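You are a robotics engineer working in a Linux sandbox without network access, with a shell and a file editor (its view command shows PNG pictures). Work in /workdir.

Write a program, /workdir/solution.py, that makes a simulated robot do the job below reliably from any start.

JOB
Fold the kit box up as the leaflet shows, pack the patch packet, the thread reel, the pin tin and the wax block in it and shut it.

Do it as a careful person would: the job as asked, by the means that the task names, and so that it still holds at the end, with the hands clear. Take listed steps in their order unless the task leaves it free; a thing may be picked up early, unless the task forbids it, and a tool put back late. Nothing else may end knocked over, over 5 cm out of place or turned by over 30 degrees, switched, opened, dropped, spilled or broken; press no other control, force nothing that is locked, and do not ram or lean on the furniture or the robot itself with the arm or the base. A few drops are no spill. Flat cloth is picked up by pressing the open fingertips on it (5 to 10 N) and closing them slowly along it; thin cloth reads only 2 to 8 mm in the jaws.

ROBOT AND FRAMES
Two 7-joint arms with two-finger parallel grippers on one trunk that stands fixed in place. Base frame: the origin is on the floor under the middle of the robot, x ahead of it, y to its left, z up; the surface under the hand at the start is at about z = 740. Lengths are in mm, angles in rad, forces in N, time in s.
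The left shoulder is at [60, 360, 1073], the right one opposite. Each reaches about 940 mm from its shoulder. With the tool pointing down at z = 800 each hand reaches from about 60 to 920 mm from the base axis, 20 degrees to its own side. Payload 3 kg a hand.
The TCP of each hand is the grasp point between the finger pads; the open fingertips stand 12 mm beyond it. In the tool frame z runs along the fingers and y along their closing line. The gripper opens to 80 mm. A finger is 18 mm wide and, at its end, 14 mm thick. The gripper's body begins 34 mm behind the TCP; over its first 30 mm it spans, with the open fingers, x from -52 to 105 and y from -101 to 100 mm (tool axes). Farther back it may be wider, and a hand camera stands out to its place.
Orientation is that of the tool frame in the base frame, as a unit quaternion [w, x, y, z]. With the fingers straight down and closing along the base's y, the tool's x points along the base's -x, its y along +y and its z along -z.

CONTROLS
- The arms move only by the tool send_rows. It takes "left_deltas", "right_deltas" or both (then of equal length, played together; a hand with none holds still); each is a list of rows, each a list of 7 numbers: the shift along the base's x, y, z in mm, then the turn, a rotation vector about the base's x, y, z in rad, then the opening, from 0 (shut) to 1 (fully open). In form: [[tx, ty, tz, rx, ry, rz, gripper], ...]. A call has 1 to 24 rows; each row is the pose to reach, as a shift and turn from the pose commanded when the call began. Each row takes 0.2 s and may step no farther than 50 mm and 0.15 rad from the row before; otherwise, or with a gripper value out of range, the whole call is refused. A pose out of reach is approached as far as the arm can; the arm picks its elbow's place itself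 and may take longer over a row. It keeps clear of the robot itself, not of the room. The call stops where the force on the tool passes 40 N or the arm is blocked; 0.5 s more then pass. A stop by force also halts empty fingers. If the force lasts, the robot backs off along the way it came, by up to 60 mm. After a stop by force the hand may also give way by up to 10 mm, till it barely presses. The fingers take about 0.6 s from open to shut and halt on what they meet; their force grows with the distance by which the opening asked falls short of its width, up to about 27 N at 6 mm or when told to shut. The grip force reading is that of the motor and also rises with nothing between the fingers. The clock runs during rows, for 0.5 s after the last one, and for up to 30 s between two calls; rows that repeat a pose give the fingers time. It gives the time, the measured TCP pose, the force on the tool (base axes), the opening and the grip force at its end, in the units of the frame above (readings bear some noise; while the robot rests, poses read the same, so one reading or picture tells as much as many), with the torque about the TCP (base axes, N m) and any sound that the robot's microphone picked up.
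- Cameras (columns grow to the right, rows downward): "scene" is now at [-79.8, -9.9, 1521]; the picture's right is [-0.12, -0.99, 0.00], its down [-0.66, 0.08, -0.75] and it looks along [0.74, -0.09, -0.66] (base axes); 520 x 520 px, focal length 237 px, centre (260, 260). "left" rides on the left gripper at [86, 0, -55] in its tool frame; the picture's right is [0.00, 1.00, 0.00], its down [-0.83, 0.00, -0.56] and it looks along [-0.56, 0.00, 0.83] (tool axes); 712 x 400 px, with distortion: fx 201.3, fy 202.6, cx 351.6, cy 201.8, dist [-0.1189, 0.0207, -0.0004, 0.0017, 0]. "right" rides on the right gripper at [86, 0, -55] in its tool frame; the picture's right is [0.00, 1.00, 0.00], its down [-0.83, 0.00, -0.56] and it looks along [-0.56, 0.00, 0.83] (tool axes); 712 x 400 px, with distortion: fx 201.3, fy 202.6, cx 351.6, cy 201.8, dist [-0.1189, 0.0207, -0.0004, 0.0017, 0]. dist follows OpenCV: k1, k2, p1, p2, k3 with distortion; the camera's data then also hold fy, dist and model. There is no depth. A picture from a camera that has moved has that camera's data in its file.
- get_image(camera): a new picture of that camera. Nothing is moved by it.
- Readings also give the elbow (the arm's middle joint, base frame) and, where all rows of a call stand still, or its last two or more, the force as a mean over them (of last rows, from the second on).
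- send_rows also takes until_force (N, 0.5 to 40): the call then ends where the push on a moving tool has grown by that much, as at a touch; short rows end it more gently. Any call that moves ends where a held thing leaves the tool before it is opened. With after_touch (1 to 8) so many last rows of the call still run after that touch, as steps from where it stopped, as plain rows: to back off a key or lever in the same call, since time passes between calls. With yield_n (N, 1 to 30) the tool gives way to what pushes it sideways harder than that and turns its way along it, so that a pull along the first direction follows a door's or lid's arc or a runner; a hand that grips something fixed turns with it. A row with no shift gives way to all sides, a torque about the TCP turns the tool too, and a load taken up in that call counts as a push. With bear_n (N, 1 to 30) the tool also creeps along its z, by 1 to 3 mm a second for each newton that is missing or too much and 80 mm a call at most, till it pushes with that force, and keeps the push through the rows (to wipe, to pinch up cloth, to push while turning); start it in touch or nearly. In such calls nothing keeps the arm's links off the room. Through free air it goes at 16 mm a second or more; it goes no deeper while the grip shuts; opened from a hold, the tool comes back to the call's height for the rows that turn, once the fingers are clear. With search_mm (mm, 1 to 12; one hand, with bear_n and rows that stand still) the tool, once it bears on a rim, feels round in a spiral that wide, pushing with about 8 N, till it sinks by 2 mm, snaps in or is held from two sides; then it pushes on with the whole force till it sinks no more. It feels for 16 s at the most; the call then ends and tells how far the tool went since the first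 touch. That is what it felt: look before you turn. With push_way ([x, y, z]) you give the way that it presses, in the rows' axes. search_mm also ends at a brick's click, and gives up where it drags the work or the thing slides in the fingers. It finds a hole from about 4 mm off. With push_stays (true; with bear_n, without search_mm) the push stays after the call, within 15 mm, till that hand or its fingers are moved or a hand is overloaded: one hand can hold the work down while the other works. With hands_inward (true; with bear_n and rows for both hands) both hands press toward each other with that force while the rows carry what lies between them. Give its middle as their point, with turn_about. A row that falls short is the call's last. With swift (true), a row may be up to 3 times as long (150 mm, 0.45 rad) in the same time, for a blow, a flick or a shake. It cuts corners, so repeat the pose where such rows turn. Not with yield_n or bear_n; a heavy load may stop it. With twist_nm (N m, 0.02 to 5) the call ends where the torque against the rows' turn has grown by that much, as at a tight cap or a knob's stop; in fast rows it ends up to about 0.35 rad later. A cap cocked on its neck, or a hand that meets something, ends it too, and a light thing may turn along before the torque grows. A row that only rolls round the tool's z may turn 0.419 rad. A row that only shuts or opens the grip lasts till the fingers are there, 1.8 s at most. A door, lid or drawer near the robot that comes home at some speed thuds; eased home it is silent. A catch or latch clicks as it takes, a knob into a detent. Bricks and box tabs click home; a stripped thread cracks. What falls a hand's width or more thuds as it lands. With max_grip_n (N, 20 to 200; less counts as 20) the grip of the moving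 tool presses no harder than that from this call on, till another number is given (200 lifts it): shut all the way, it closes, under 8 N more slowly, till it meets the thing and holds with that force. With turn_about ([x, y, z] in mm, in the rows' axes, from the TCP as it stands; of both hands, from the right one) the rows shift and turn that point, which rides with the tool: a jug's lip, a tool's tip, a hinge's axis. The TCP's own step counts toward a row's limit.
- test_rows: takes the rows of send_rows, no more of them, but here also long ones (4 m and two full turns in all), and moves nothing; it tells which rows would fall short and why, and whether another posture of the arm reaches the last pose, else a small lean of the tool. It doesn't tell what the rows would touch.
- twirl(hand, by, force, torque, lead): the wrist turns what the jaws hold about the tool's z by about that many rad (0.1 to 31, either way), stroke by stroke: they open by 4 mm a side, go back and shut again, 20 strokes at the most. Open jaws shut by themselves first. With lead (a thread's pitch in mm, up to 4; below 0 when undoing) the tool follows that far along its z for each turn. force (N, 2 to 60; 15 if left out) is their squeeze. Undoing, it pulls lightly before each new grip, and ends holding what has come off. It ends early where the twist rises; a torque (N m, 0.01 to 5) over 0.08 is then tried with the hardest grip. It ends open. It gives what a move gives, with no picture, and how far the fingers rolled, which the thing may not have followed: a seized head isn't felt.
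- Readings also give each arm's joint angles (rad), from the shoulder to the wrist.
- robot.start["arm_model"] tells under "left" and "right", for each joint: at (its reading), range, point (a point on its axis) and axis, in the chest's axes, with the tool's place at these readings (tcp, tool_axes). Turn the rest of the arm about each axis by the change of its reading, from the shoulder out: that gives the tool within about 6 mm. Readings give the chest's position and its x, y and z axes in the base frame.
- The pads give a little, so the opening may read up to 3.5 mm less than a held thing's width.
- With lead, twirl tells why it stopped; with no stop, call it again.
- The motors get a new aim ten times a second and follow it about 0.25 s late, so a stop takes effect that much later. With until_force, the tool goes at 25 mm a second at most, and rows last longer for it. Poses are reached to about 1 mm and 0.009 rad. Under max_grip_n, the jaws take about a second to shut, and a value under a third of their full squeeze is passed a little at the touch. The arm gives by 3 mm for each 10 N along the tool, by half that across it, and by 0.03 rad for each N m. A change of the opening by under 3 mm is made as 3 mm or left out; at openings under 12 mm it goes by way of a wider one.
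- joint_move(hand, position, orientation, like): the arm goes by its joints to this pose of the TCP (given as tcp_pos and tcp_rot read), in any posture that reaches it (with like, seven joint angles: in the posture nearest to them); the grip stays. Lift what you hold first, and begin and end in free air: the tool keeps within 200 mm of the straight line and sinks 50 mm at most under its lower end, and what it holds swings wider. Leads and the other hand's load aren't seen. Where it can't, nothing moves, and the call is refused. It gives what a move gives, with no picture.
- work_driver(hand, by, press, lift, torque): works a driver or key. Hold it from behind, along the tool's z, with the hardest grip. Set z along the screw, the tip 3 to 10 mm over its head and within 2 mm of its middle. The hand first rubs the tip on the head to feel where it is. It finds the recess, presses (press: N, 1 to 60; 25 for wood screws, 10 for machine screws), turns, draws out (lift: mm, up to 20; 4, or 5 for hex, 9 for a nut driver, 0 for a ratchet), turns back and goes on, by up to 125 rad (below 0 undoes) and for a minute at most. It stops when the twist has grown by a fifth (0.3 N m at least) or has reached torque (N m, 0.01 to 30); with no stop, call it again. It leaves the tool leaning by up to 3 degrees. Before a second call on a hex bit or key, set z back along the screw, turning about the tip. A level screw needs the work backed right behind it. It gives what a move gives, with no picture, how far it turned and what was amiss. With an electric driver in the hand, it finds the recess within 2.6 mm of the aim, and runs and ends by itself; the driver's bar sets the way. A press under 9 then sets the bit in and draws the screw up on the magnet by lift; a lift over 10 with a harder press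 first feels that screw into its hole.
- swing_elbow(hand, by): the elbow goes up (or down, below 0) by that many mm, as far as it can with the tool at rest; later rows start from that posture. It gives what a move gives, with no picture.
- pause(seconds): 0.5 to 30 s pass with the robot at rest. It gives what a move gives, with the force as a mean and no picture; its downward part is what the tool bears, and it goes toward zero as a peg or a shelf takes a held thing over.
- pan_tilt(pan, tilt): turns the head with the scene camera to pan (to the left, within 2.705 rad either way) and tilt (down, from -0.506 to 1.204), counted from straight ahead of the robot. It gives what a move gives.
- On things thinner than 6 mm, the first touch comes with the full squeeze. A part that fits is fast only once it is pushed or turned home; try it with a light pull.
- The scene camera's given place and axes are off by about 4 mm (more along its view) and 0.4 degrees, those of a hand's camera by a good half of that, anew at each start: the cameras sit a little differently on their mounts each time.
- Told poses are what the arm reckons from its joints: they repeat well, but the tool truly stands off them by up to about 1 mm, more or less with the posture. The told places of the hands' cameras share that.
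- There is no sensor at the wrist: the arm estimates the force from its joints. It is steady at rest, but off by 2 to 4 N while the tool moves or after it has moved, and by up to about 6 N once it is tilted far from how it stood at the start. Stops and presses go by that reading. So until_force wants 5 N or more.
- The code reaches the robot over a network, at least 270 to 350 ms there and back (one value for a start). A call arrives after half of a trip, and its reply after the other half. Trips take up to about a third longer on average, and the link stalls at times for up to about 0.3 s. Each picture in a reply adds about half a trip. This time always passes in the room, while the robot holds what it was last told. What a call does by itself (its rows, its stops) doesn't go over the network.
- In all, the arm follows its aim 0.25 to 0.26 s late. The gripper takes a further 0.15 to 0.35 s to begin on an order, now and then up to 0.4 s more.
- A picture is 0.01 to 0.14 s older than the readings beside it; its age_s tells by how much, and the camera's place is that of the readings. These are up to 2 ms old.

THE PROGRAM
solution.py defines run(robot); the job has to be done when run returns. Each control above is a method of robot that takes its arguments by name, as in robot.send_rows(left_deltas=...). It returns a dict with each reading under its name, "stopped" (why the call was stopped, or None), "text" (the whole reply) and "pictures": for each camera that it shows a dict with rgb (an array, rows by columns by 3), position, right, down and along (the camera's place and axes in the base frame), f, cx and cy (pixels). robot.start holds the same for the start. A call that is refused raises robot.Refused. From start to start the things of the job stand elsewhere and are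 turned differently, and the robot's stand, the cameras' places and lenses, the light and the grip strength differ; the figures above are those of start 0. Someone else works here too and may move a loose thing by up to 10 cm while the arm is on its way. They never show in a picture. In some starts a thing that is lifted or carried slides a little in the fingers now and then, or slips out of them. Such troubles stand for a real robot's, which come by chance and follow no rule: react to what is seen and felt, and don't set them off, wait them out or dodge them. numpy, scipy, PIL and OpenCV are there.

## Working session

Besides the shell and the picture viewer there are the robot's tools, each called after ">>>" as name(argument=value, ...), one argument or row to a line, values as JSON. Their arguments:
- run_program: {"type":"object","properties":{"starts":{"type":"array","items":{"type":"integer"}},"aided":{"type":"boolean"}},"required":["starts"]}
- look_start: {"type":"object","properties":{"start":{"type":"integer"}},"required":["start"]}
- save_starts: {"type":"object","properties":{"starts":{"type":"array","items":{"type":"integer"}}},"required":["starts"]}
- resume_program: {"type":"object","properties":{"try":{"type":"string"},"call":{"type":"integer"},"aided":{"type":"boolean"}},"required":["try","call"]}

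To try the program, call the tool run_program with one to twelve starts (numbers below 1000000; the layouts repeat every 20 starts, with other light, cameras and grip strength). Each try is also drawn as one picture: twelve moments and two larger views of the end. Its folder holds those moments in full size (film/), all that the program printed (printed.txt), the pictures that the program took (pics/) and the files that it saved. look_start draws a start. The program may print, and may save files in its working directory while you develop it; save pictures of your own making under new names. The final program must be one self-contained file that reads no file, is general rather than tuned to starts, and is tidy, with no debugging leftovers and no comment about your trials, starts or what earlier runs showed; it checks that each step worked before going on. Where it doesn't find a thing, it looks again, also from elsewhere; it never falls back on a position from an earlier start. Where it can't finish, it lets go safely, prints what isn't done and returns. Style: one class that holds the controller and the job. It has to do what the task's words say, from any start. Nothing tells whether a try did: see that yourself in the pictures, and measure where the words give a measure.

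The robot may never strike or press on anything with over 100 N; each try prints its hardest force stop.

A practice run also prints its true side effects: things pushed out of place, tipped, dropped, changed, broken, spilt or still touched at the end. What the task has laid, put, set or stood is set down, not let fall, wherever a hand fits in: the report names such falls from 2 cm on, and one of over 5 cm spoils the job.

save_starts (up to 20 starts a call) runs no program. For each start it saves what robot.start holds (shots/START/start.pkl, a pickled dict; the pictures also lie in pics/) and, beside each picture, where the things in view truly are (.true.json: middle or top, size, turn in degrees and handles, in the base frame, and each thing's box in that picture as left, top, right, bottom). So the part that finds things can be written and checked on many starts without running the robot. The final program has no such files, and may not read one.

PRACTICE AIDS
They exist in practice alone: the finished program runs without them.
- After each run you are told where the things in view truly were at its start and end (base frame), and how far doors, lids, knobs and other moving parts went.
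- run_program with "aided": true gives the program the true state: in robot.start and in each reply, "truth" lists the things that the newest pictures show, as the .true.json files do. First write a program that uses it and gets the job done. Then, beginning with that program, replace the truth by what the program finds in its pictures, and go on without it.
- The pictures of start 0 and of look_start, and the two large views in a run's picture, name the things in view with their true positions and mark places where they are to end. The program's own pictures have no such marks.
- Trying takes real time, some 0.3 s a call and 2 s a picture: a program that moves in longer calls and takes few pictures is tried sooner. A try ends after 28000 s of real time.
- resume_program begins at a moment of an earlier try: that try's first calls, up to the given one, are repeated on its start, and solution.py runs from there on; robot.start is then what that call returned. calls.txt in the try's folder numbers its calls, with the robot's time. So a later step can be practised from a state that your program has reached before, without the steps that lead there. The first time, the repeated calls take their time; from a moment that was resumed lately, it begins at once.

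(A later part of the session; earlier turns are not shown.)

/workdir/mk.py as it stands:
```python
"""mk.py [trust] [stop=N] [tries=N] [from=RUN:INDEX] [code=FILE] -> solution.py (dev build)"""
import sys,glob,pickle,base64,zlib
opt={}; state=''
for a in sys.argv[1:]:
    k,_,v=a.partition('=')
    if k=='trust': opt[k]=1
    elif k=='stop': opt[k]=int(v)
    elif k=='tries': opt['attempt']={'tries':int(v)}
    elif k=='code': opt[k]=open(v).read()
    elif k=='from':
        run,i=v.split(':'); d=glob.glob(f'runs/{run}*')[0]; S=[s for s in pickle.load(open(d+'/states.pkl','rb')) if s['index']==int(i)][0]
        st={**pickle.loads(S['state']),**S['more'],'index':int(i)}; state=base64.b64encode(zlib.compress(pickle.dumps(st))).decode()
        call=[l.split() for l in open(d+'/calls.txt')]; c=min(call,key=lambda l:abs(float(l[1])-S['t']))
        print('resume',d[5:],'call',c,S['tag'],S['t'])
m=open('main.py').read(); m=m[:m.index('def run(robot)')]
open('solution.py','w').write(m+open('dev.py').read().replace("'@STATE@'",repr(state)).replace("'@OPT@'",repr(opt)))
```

View /workdir/runs/045_start16/film.png

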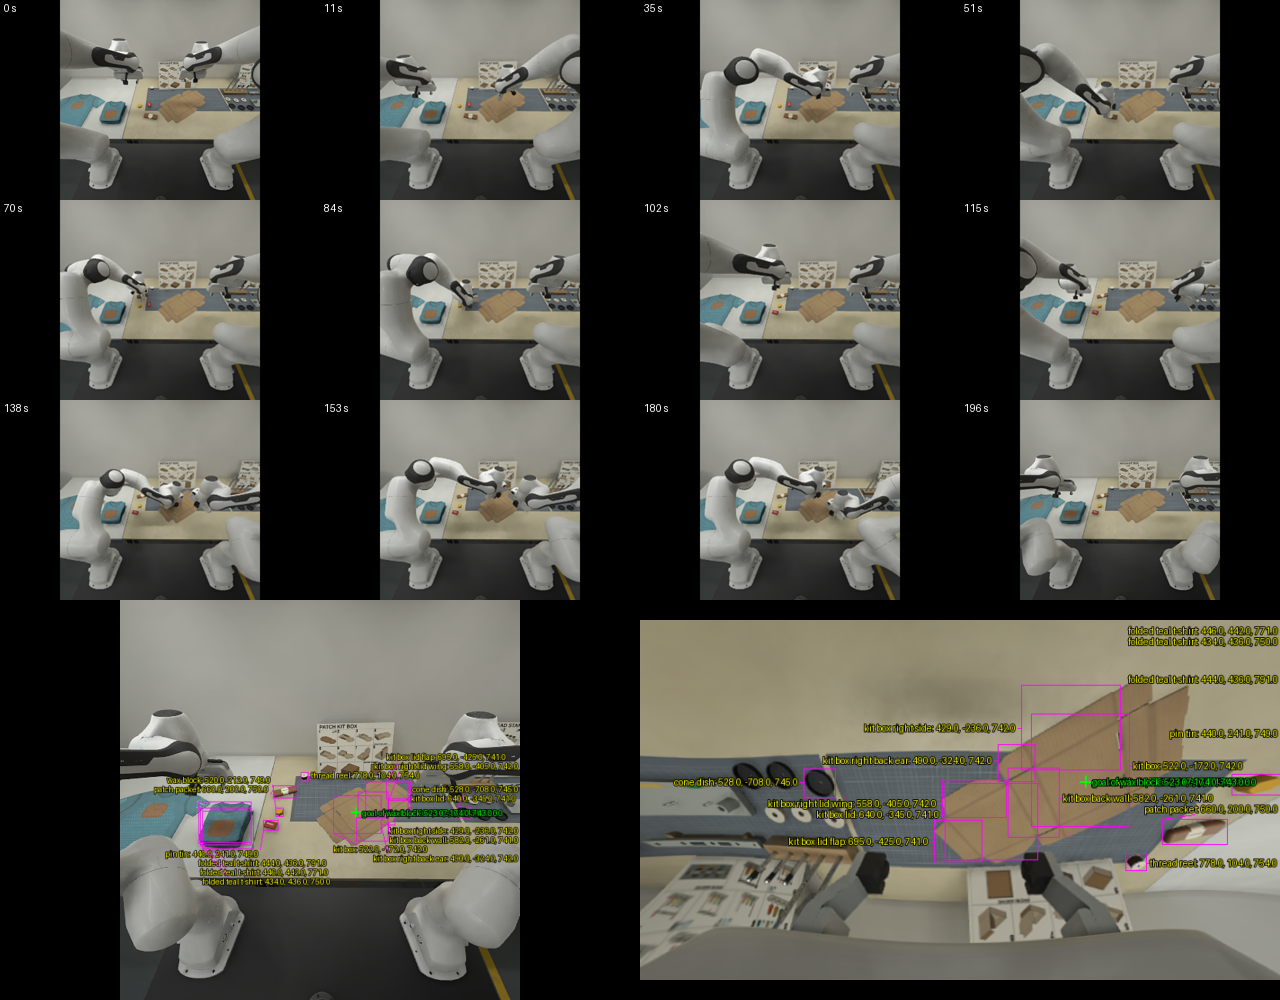

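```bash
cd /workdir && wc -l main.py dev.py mk.py && sed -n 1,420p main.py
```

```text
 1349 main.py
  172 dev.py
   16 mk.py
 1537 total
"""Fold the kit box, pack the four things in it and shut it.

Box frame: X to the box's right, Y towards its lid, Z up from the table; mm and degrees.
A place is (x, y, yaw) on the table. A hand pose is (x, y, z, azimuth of the hand's camera,
lean towards x, lean towards y, opening); with no lean the fingers point straight down.
"""
import itertools
import re

import cv2
import numpy as np
from scipy.spatial.transform import Rotation

L, R = 'left', 'right'
OTHER = {L: R, R: L}
SIGN = {L: -1, R: 1}                # side of the box
TABLE = 740.0
SHOULDER = {L: (60, 360, 1073), R: (60, -360, 1073)}
WRIST_MIDDLE = {L: -45, R: 45}      # camera azimuth at mid wrist travel, from the way to the shoulder
WRIST_BACK, WRIST_ASIDE = 207, 88   # the wrist's place from the TCP
WRIST_NEAR, WRIST_FAR, WRIST_FARTHEST, WRIST_TURN = 245, 692, 714, 150
ELBOW_OUT = (-1.45, 0.87, 1.45, 2.35, -1.08, 1.03)      # joint angles for a hand straight ahead of its shoulder
TIP, TIP_CORNER, PAD = (0, 0, 12), (-9, 0, 12), (0, 0, 6)
FINGER = 14                         # from the shut pads to a finger's back
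HOVER = 105                         # fingertip height that clears the walls
PAD_HEIGHT = 12.5                   # of the pads over a held thing's underside
CARRY, OVER_WALL = 34, 70           # heights of a held thing's underside
LIFTED = 17                         # a finger gets under a panel that stands at this angle

FRONT_STATION = (490, -135, 180)    # both arms reach the sides and the front wall here
BACK_STATION = (480, 45, 180)       # and the lid here
BENCH = (280, 1000, -480, 560)      # x and y range in which things are looked for

MID = 1.5                           # creases lie in the middle of the card
WALL, SIDE_X, EAR_Y, FLOOR_Y, LID_X, LID_Y, FLAP_Y = 51, 86.5, 78.3, 81.6, 82, 132.6, 286


def cos(degrees):
    return np.cos(np.radians(degrees))


def sin(degrees):
    return np.sin(np.radians(degrees))


def wrap(degrees):
    return (degrees + 180) % 360 - 180


def way(degrees):
    return np.array([cos(degrees), sin(degrees)])


def turn(vector):
    """Rotation matrix of a rotation vector in degrees."""
    return cv2.Rodrigues(np.radians(np.array(vector, float)))[0]


def tool_axes(pose):
    return turn([-pose[5], pose[4], 0]) @ turn([0, 0, pose[3]]) @ np.diag([1.0, -1, -1])


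def placed(points, place, height=0):
    """Points of a thing's own frame, in the base frame."""
    return np.asarray(points, float) @ turn([0, 0, place[2]]).T + (place[0], place[1], TABLE + height)


def local(points, place):
    """Points of the base frame, in a thing's own frame."""
    return (np.asarray(points, float) - (place[0], place[1], TABLE)) @ turn([0, 0, place[2]])


def between(a, b, share):
    """The place that lies so far along from place a to place b."""
    return np.array(a) + share * np.array([b[0] - a[0], b[1] - a[1], wrap(b[2] - a[2])])


def prism(outline, low, high):
    return np.array([(x, y, z) for z in (low, high) for x, y in outline], float)


def cuboid(x0, x1, y0, y1, z0, z1):
    return prism([(x0, y0), (x1, y0), (x1, y1), (x0, y1)], z0, z1)


def ring(radius, corners):
    return [radius * way(90 + 360 * k / corners) for k in range(corners)]


def edge_points(solid, spacing=5):
    """Points along the edges of a prism's two faces."""
    return np.vstack([np.linspace(a, b, int(np.linalg.norm(b - a) / spacing) + 2)
                      for face in np.split(solid, 2) for a, b in zip(face, np.roll(face, 1, axis=0))])


def sample(image, pixels):
    return cv2.remap(image, pixels.astype(np.float32), None, cv2.INTER_LINEAR)


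def hand_solids(opening):
    """The gripper as boxes in the tool frame: body, back block, camera, wrist and fingers."""
    solids = [cuboid(-32, 32, -100, 100, -125, -34), cuboid(-52, 0, -16, 16, -100, -45),
              cuboid(0, 105, -22, 22, -100, -49), cuboid(-60, 60, -70, 70, -300, -125)]
    for s in (1, -1):
        pad = opening / 2
        solids += [cuboid(-9, 9, s * pad, s * (pad + 14), -6, 12),
                   cuboid(-9, 9, s * (pad + 2), s * (pad + 20), -20, -6),
                   cuboid(-9, 9, s * (pad + 6), s * (pad + 26), -34, -20)]
    return solids


def box_panels():
    """Panel name: (parent, point on its crease, crease axis, outline as it lies flat)."""
    def rect(half, y0, y1):
        return [(-half, y0), (half, y0), (half, y1), (-half, y1)]

    panels = {
        'floor': (None, None, None, rect(SIDE_X, -FLOOR_Y, FLOOR_Y)),
        'front wall': ('floor', (0, -FLOOR_Y), (-1, 0), rect(87.5, -LID_Y - 1, -FLOOR_Y)),
        'wall top': ('front wall', (0, -LID_Y), (-1, 0), rect(83, -140.3, -LID_Y)),
        'inner wall': ('wall top', (0, -139.3), (-1, 0), rect(82.5, -188.5, -139.3)),
        'back wall': ('floor', (0, FLOOR_Y), (1, 0), rect(86, FLOOR_Y, LID_Y)),
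        'lid': ('back wall', (0, LID_Y), (1, 0), rect(LID_X, LID_Y, FLAP_Y)),
        'lid flap': ('lid', (0, FLAP_Y), (1, 0), [(-77, FLAP_Y), (77, FLAP_Y), (65, 328), (-65, 328)]),
    }
    side = np.array([(SIDE_X, -EAR_Y), (137.5, -EAR_Y), (137.5, EAR_Y), (SIDE_X, EAR_Y)])
    ear = np.array([(89.3, EAR_Y), (135.7, EAR_Y), (135.7, 118), (125.8, 138), (89.3, 138)])
    wing = np.array([(LID_X, 139), (93, 142), (103, 150), (113, 163), (125, 186), (125, 262.5), (LID_X, 279)])
    for name, s in SIGN.items():
        panels[name + ' side'] = ('floor', (s * SIDE_X, 0), (0, -s), side * (s, 1))
        panels[name + ' front ear'] = (name + ' side', (0, -EAR_Y), (-1, 0), ear * (s, -1))
        panels[name + ' back ear'] = (name + ' side', (0, EAR_Y), (1, 0), ear * (s, 1))
        panels[name + ' lid wing'] = ('lid', (s * LID_X, 0), (0, -s), wing * (s, 1))
    return panels


PANELS = box_panels()

# Panels that are raised by their cut edge: outward way, distance of the crease, length.
EDGES = {'right side': (way(0), SIDE_X, 51.3), 'left side': (way(180), SIDE_X, 51.3),
         'right lid wing': (way(0), LID_X, 43), 'left lid wing': (way(180), LID_X, 43),
         'inner wall': (way(270), LID_Y, 54.9), 'lid flap': (way(90), FLAP_Y, 42)}

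LABEL = [(-13.5, -22), (13.5, -22), (17.5, -12), (17.5, 12), (13.5, 22), (-13.5, 22), (-17.5, 12), (-17.5, -12)]

# looks: convex parts by colour; grips: hand azimuth in the thing's frame, width, and how far off centre it may be;
# slot: X and Y where it is lowered into the box, and the Y to which it is then slid.
THINGS = {
    'patch packet': dict(
        solid=cuboid(-62.5, 62.5, -23, 23, 0, 20), symmetry=180, slot=(-32, 2, 6),
        looks={'pale': [prism(LABEL, 4, 20)],
               'brown': [cuboid(-61, -16, -21, 21, 4, 17.5), cuboid(16, 61, -21, 21, 4, 17.5)]},
        grips=[(0, 46, 25), (180, 46, 25)]),
    'thread reel': dict(
        solid=prism(ring(20, 18), 0, 28), symmetry=20, slot=(33, 35, 56),
        looks={'pale': [prism(ring(20, 18), 26.5, 28)], 'dark': [prism(ring(2, 4), 27, 28)]},
        grips=[(a, 40, 0) for a in range(0, 360, 20)]),
    'pin tin': dict(
        solid=cuboid(-29, 29, -18, 18, 0, 19), symmetry=180, slot=(33, -18, 6),
        looks={'red': [cuboid(-29, 29, -18, 18, 14, 19)]},
        grips=[(0, 36, 17), (180, 36, 17), (90, 58, 0), (270, 58, 0)]),
    'wax block': dict(
        solid=prism(ring(20.8, 6), 0, 18), symmetry=60, slot=(33, -47, -45),
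        looks={'yellow': [prism(ring(19.5, 6), 1, 18)]},
        grips=[(a, 36, 0) for a in range(30, 360, 60)]),
}

# The leaflet leans on a stand; it is known by the three brown figures in its lowest row.
LEAFLET_STAND = np.array([(x, y, z) for y in (-212, 212) for x, z in ((0, 0), (193, 0), (135, 265), (125, 265))], float)
LEAFLET_FIGURES = [np.array([(up * sin(27), y, up * cos(27)) for y, up in figure]) for figure in (
    [(195, 60), (154, 87), (105, 66), (145, 38)],
    [(77, 58), (32, 91), (-28, 67), (-26, 50), (17, 16), (76, 42)],
    [(-93, 14), (-93, 83), (-157, 83), (-157, 14)])]


class KitBoxJob:
    """Drives both arms and does the job. A step that goes wrong raises RuntimeError."""

    def __init__(self, robot):
        self.robot = robot
        self.reply = robot.start
        self.aim = {}                               # commanded pose of each hand
        for hand in (L, R):
            self.aim[hand] = self.measured(hand)
        self.pins = {L: False, R: False}            # whether a hand pins the box
        self.gripped = {L: None, R: None}           # what a hand has in its jaws
        self.mount = {camera: np.zeros(6) for camera in (L, R, 'scene')}
        self.card_colour = {}                       # the card's colour in each camera
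        self.box = None                             # place of the box
        self.fold = dict.fromkeys(PANELS, 0.0)      # angle of each crease
        self.things = {}                            # place of each thing
        self.leaflet = None                         # place of the middle of its foot
        self.bare = None                            # map of the room on the table, in mm
        self.clutter = np.zeros((0, 3))             # points on other things

    # ---- Moving ----

    def wrist_middle(self, hand, position):
        """The azimuth at which the wrist is in the middle of its travel."""
        x, y = np.subtract(SHOULDER[hand][:2], position[:2])
        return np.degrees(np.arctan2(y, x)) % 360 + WRIST_MIDDLE[hand]

    def stretch(self, hand, pose):
        """The distance from shoulder to wrist."""
        x, y, z = (pose[:3] - SHOULDER[hand]) @ tool_axes(pose)
        return np.hypot(np.hypot(x, y) - WRIST_ASIDE, z - WRIST_BACK)

    def reaches(self, hand, pose, far=WRIST_FAR):
        return WRIST_NEAR < self.stretch(hand, pose) < far and abs(pose[3] - self.wrist_middle(hand, pose)) < WRIST_TURN

    def measured(self, hand):
        w, x, y, z = self.reply[hand + '_tcp_rot']
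        axes = Rotation.from_quat([x, y, z, w]).as_matrix()
        position = np.array(self.reply[hand + '_tcp_pos'], float)
        back = -axes[:, 2]
        lean = back[:2] / max(np.hypot(*back[:2]), 1e-9) * np.degrees(np.arccos(np.clip(back[2], -1, 1)))
        camera = turn([lean[1], -lean[0], 0]) @ axes[:, 0]
        near = self.aim[hand][3] if hand in self.aim else self.wrist_middle(hand, position)
        azimuth = near + wrap(np.degrees(np.arctan2(camera[1], camera[0])) - near)
        return np.array([*position, azimuth, *lean, self.reply[hand + '_width']])

    def force(self, hand):
        return np.array(self.reply[hand + '_contact_force'], float)

    def at(self, hand, x, y, z, azimuth, opening=0, lean=(0, 0), point=TIP, place=None):
        """The pose that puts a point of the tool at x, y, z of a place's frame (by default the box's)."""
        place = self.box if place is None else place
        position = placed((x, y, z), place)
        middle = self.wrist_middle(hand, position)
        pose = np.array([*position, middle + wrap(azimuth + place[2] - middle),
                         *(turn([0, 0, place[2]])[:2, :2] @ lean), opening])
        pose[:3] -= tool_axes(pose) @ point
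        return pose

    def changed(self, pose, height=None, rise=0, opening=None):
        pose = pose.copy()
        pose[2] = (pose[2] if height is None else TABLE + TIP[2] + height) + rise
        pose[6] = pose[6] if opening is None else opening
        return pose

    def move(self, ways, step=40, turn_step=7.4, **options):
        """Take the hands through their lists of poses together; returns what was heard on the way."""
        rows = {}
        for hand, poses in ways.items():
            rows[hand], a = [], self.aim[hand]
            for b in poses:
                d = b - a
                size = max(np.linalg.norm(d[:3]) / step, (abs(d[3]) + np.hypot(d[4], d[5])) / turn_step)
                rows[hand] += list(np.linspace(a, b, max(1, int(np.ceil(size - 1e-6))) + 1)[1:])
                a = b
        count, done, heard = max(map(len, rows.values())), 0, ''
        rows = {hand: (poses + [poses[-1]] * count)[:count] for hand, poses in rows.items()}
        while done < count:
            aims = dict(self.aim)
            self.send({hand: poses[done:done + 24] for hand, poses in rows.items()}, options)
            heard += self.reply.get('heard') or ''
            stop = self.reply['stopped']
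            if not stop:
                done += 24
                continue
            self.aim = {hand: np.array([*self.measured(hand)[:6], self.aim[hand][6]]) for hand in (L, R)}
            if 'held thing left' in stop and not any(self.gripped.values()):
                # Card that slides on between the fingers is no mishap.
                done += min(int(re.search(r'row (\d+)', stop)[1]), count - done - 1)
                rows = {hand: rows.get(hand, [aims[hand]] * count) for hand in (L, R)}
            elif 'until_force' in options and 'held thing left' not in stop:
                break
            else:
                raise RuntimeError(stop)
        return heard

    def send(self, rows, options):
        call = {}
        for hand, poses in rows.items():
            a = self.aim[hand]
            call[hand + '_deltas'] = [
                [*map(float, b[:3] - a[:3]),
                 *map(float, Rotation.from_matrix(tool_axes(b) @ tool_axes(a).T).as_rotvec()),
                 float(np.clip(b[6] / 80, 0, 1))] for b in poses]
        self.reply = self.robot.send_rows(**call, **options)
        self.aim.update({hand: poses[-1].copy() for hand, poses in rows.items()})

    def fly(self, hand, poses, step=40):
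        """Move through free air, and make up for it if the arm ends off its aim."""
        self.move({hand: poses}, step)
        for _ in range(2):
            now = self.measured(hand)
            if np.abs(now - poses[-1])[:6].max() < 1.6:
                return
            self.aim[hand][:6] = now[:6]
            self.move({hand: poses[-1:]}, 20)
        if np.abs(self.measured(hand) - poses[-1])[:6].max() > 6:
            self.aim[hand][:6] = self.measured(hand)[:6]
            raise RuntimeError(f'the {hand} hand falls short of its aim')

    def rise(self, hand, height=HOVER):
        if self.pins[hand]:
            self.pins[hand] = False
            self.move({hand: [self.changed(self.aim[hand], rise=14)]}, 4)
        if self.aim[hand][2] < TABLE + height:
            self.move({hand: [self.changed(self.aim[hand], height)]})

    def travel(self, hand, *poses):
        """Leave the work upwards and go through these poses."""
        self.rise(hand)
        self.fly(hand, list(poses))

    def aside(self, hand, pose):
        """The pose, shifted to the hand's own side."""
        pose = self.changed(pose, 150)
        pose[1] = np.clip(pose[1] + np.sign(SHOULDER[hand][1]) * 180, -470, 470)
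        pose[0] = np.clip(pose[0], 460, 520)
        return pose

    def elbow_out(self, hand):
        """How far the elbow is swung from the top to the arm's own side, in degrees."""
        x, y, _ = self.aim[hand][:3] - SHOULDER[hand]
        elbow = np.subtract(self.reply[hand + '_elbow'], SHOULDER[hand])
        out = np.sign(SHOULDER[hand][1]) * (x * elbow[1] - y * elbow[0]) / np.hypot(x, y)
        return np.degrees(np.arctan2(out, elbow[2]))

    def stand_by(self, hand, pose):
        """Wait beside a pose with the elbow out, which keeps the two wrists apart."""
        pose, side = self.aside(hand, pose), np.sign(SHOULDER[hand][1])
        self.travel(hand, pose)
        if self.elbow_out(hand) < 35:
            x, y, _ = pose[:3] - SHOULDER[hand]
            like = [*ELBOW_OUT, float(side * np.radians(pose[3] - self.wrist_middle(hand, pose)))]
            like[0] -= float(side * np.arctan2(y, x))
            orientation = np.roll(Rotation.from_matrix(tool_axes(pose)).as_quat(), 1)
            self.reply = self.robot.joint_move(hand=hand, position=pose[:3].tolist(),
                                               orientation=orientation.tolist(), like=like)

    def rest(self, hand):
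        """Put a hand at its own side, out of the other's way and the head camera's view."""
        pose = self.at(hand, 0, 0, 240, 0, 80, place=(450, np.sign(SHOULDER[hand][1]) * 430, 180))
        if np.abs(pose - self.aim[hand]).max() > 1:
            self.travel(hand, *([self.aside(hand, self.aim[hand])] if self.aim[hand][2] < pose[2] - 50 else []), pose)

    def set_jaws(self, hand, opening, **options):
        """Open or shut the jaws and wait till they stand still; returns their width."""
        width = np.inf
        for _ in range(4):
            self.move({hand: [self.changed(self.aim[hand], opening=opening)] * 2}, **options)
            before, width = width, self.reply[hand + '_width']
            if abs(width - opening) < 1.5 or abs(width - before) < 0.7:
                break
        return width

    def pin(self, hand, x, y, azimuth, opening=0, lean=(0, 0), z=3, force=23):
        """Pin the box to the table with the fingertips."""
        def over(height):
            return self.at(hand, x, y, z + height, azimuth, opening, lean)

        self.stand_by(hand, over(0))
        self.fly(hand, [over(max(55, HOVER - z))])
        self.move({hand: [over(9)]}, 25)
        idle = self.force(hand)[2]
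        self.pins[hand] = True
        trial = force / 4
        self.move({hand: [over(height) for height in (6, 4, 2.8, 2, 1.4, 0.8, 0.2, -0.4, -1)]
                   + [over(-trial * share) for share in (0.33, 0.5, 0.75, 1)]})
        depth = np.clip(trial * force / max(self.force(hand)[2] - idle, 1), 3, 12)
        self.move({hand: [over(-depth)]}, 2)
        if self.force(hand)[2] - idle < force / 3:
            raise RuntimeError(f'the {hand} hand does not bear on the box')

    def set_up(self, hand, spot, *pin):
        """Bring a hand over its spot (x, y, azimuth), pin the box with the other and look at it."""
        other = OTHER[hand]
        for _ in range(3):
            self.rise(hand)
            self.travel(other, self.aside(other, self.aim[other]))
            over = self.at(hand, *spot[:2], 130, spot[2])
            self.travel(hand, over)
            if self.elbow_out(hand) < 22:
                self.stand_by(hand, over)
                self.fly(hand, [over])
            before = self.box
            self.look(hand)
            if np.abs(self.box - before).max() < 15:
                before = self.box
                self.pin(other, *pin)
                view = self.look(hand)
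                if np.abs(self.box - before).max() < 8:
                    return view
        raise RuntimeError('the box does not lie still')

    # ---- Seeing ----

    def picture(self, camera):
        return self.robot.get_image(camera=camera)['pictures'][camera]

    def view(self, camera):
        """A new picture, undistorted, as maps of how well each pixel fits each colour (1 at best)."""
        picture = self.picture(camera)
        focal, size = (355, (780, 780)) if camera == 'scene' else (300, (1100, 620))
        given = np.array([[picture['f'], 0, picture['cx'] - 0.5],
                          [0, picture.get('fy', picture['f']), picture['cy'] - 0.5], [0, 0, 1]])
        lens = np.array([[focal, 0, size[0] / 2], [0, focal, size[1] / 2], [0, 0, 1]])
        maps = cv2.initUndistortRectifyMap(given, np.array(picture.get('dist', np.zeros(5)), float), None,
                                           lens, size, cv2.CV_32FC1)
        rgb = cv2.GaussianBlur(np.asarray(picture['rgb'], np.float32), (0, 0), 0.6)
        rgb = cv2.remap(rgb, *maps, cv2.INTER_LINEAR, borderValue=(-1e6,) * 3)
        view = self.mounted(dict(lens=lens, seen=(rgb[..., 0] >= 0).astype(np.uint8), told=(
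            np.array(picture['position']), np.array([picture['right'], picture['down'], picture['along']]))),
            self.mount[camera])
        view['seen'] &= 1 - self.outline(view, self.hands_in_view(camera), grow=4)
        r, g, b = np.log(np.maximum(rgb, 0) + 4).transpose(2, 0, 1)
        colour = np.dstack([r - g, g - b, g])
        if camera not in self.card_colour:
            self.card_colour[camera] = self.card_sample(view, colour)
        red, yellow, light = (colour - self.card_colour[camera].astype(np.float32)).transpose(2, 0, 1)
        table = np.minimum(1.7 - np.hypot(red + 0.12, yellow + 0.125) / 0.035, (light + 0.4) / 0.2)
        mat = np.minimum(1.7 - np.hypot(red + 0.235, yellow + 0.335) / 0.05, (0.2 - light) / 0.1)
        fits = {'card': (red + yellow + 0.12) / 0.1,
                'brown': np.minimum((red + 0.01) / 0.08, (0.25 - np.abs(yellow - red + 0.1)) / 0.08),
                'red': np.minimum((red - yellow - 0.35) / 0.25, (red - 0.1) / 0.1),
                'yellow': np.minimum((yellow - 0.27) / 0.2, (yellow - red - 0.15) / 0.15),
                'pale': np.minimum((-0.17 - yellow) / 0.05, (red + yellow + light / 4 + 0.43) / 0.1),
```

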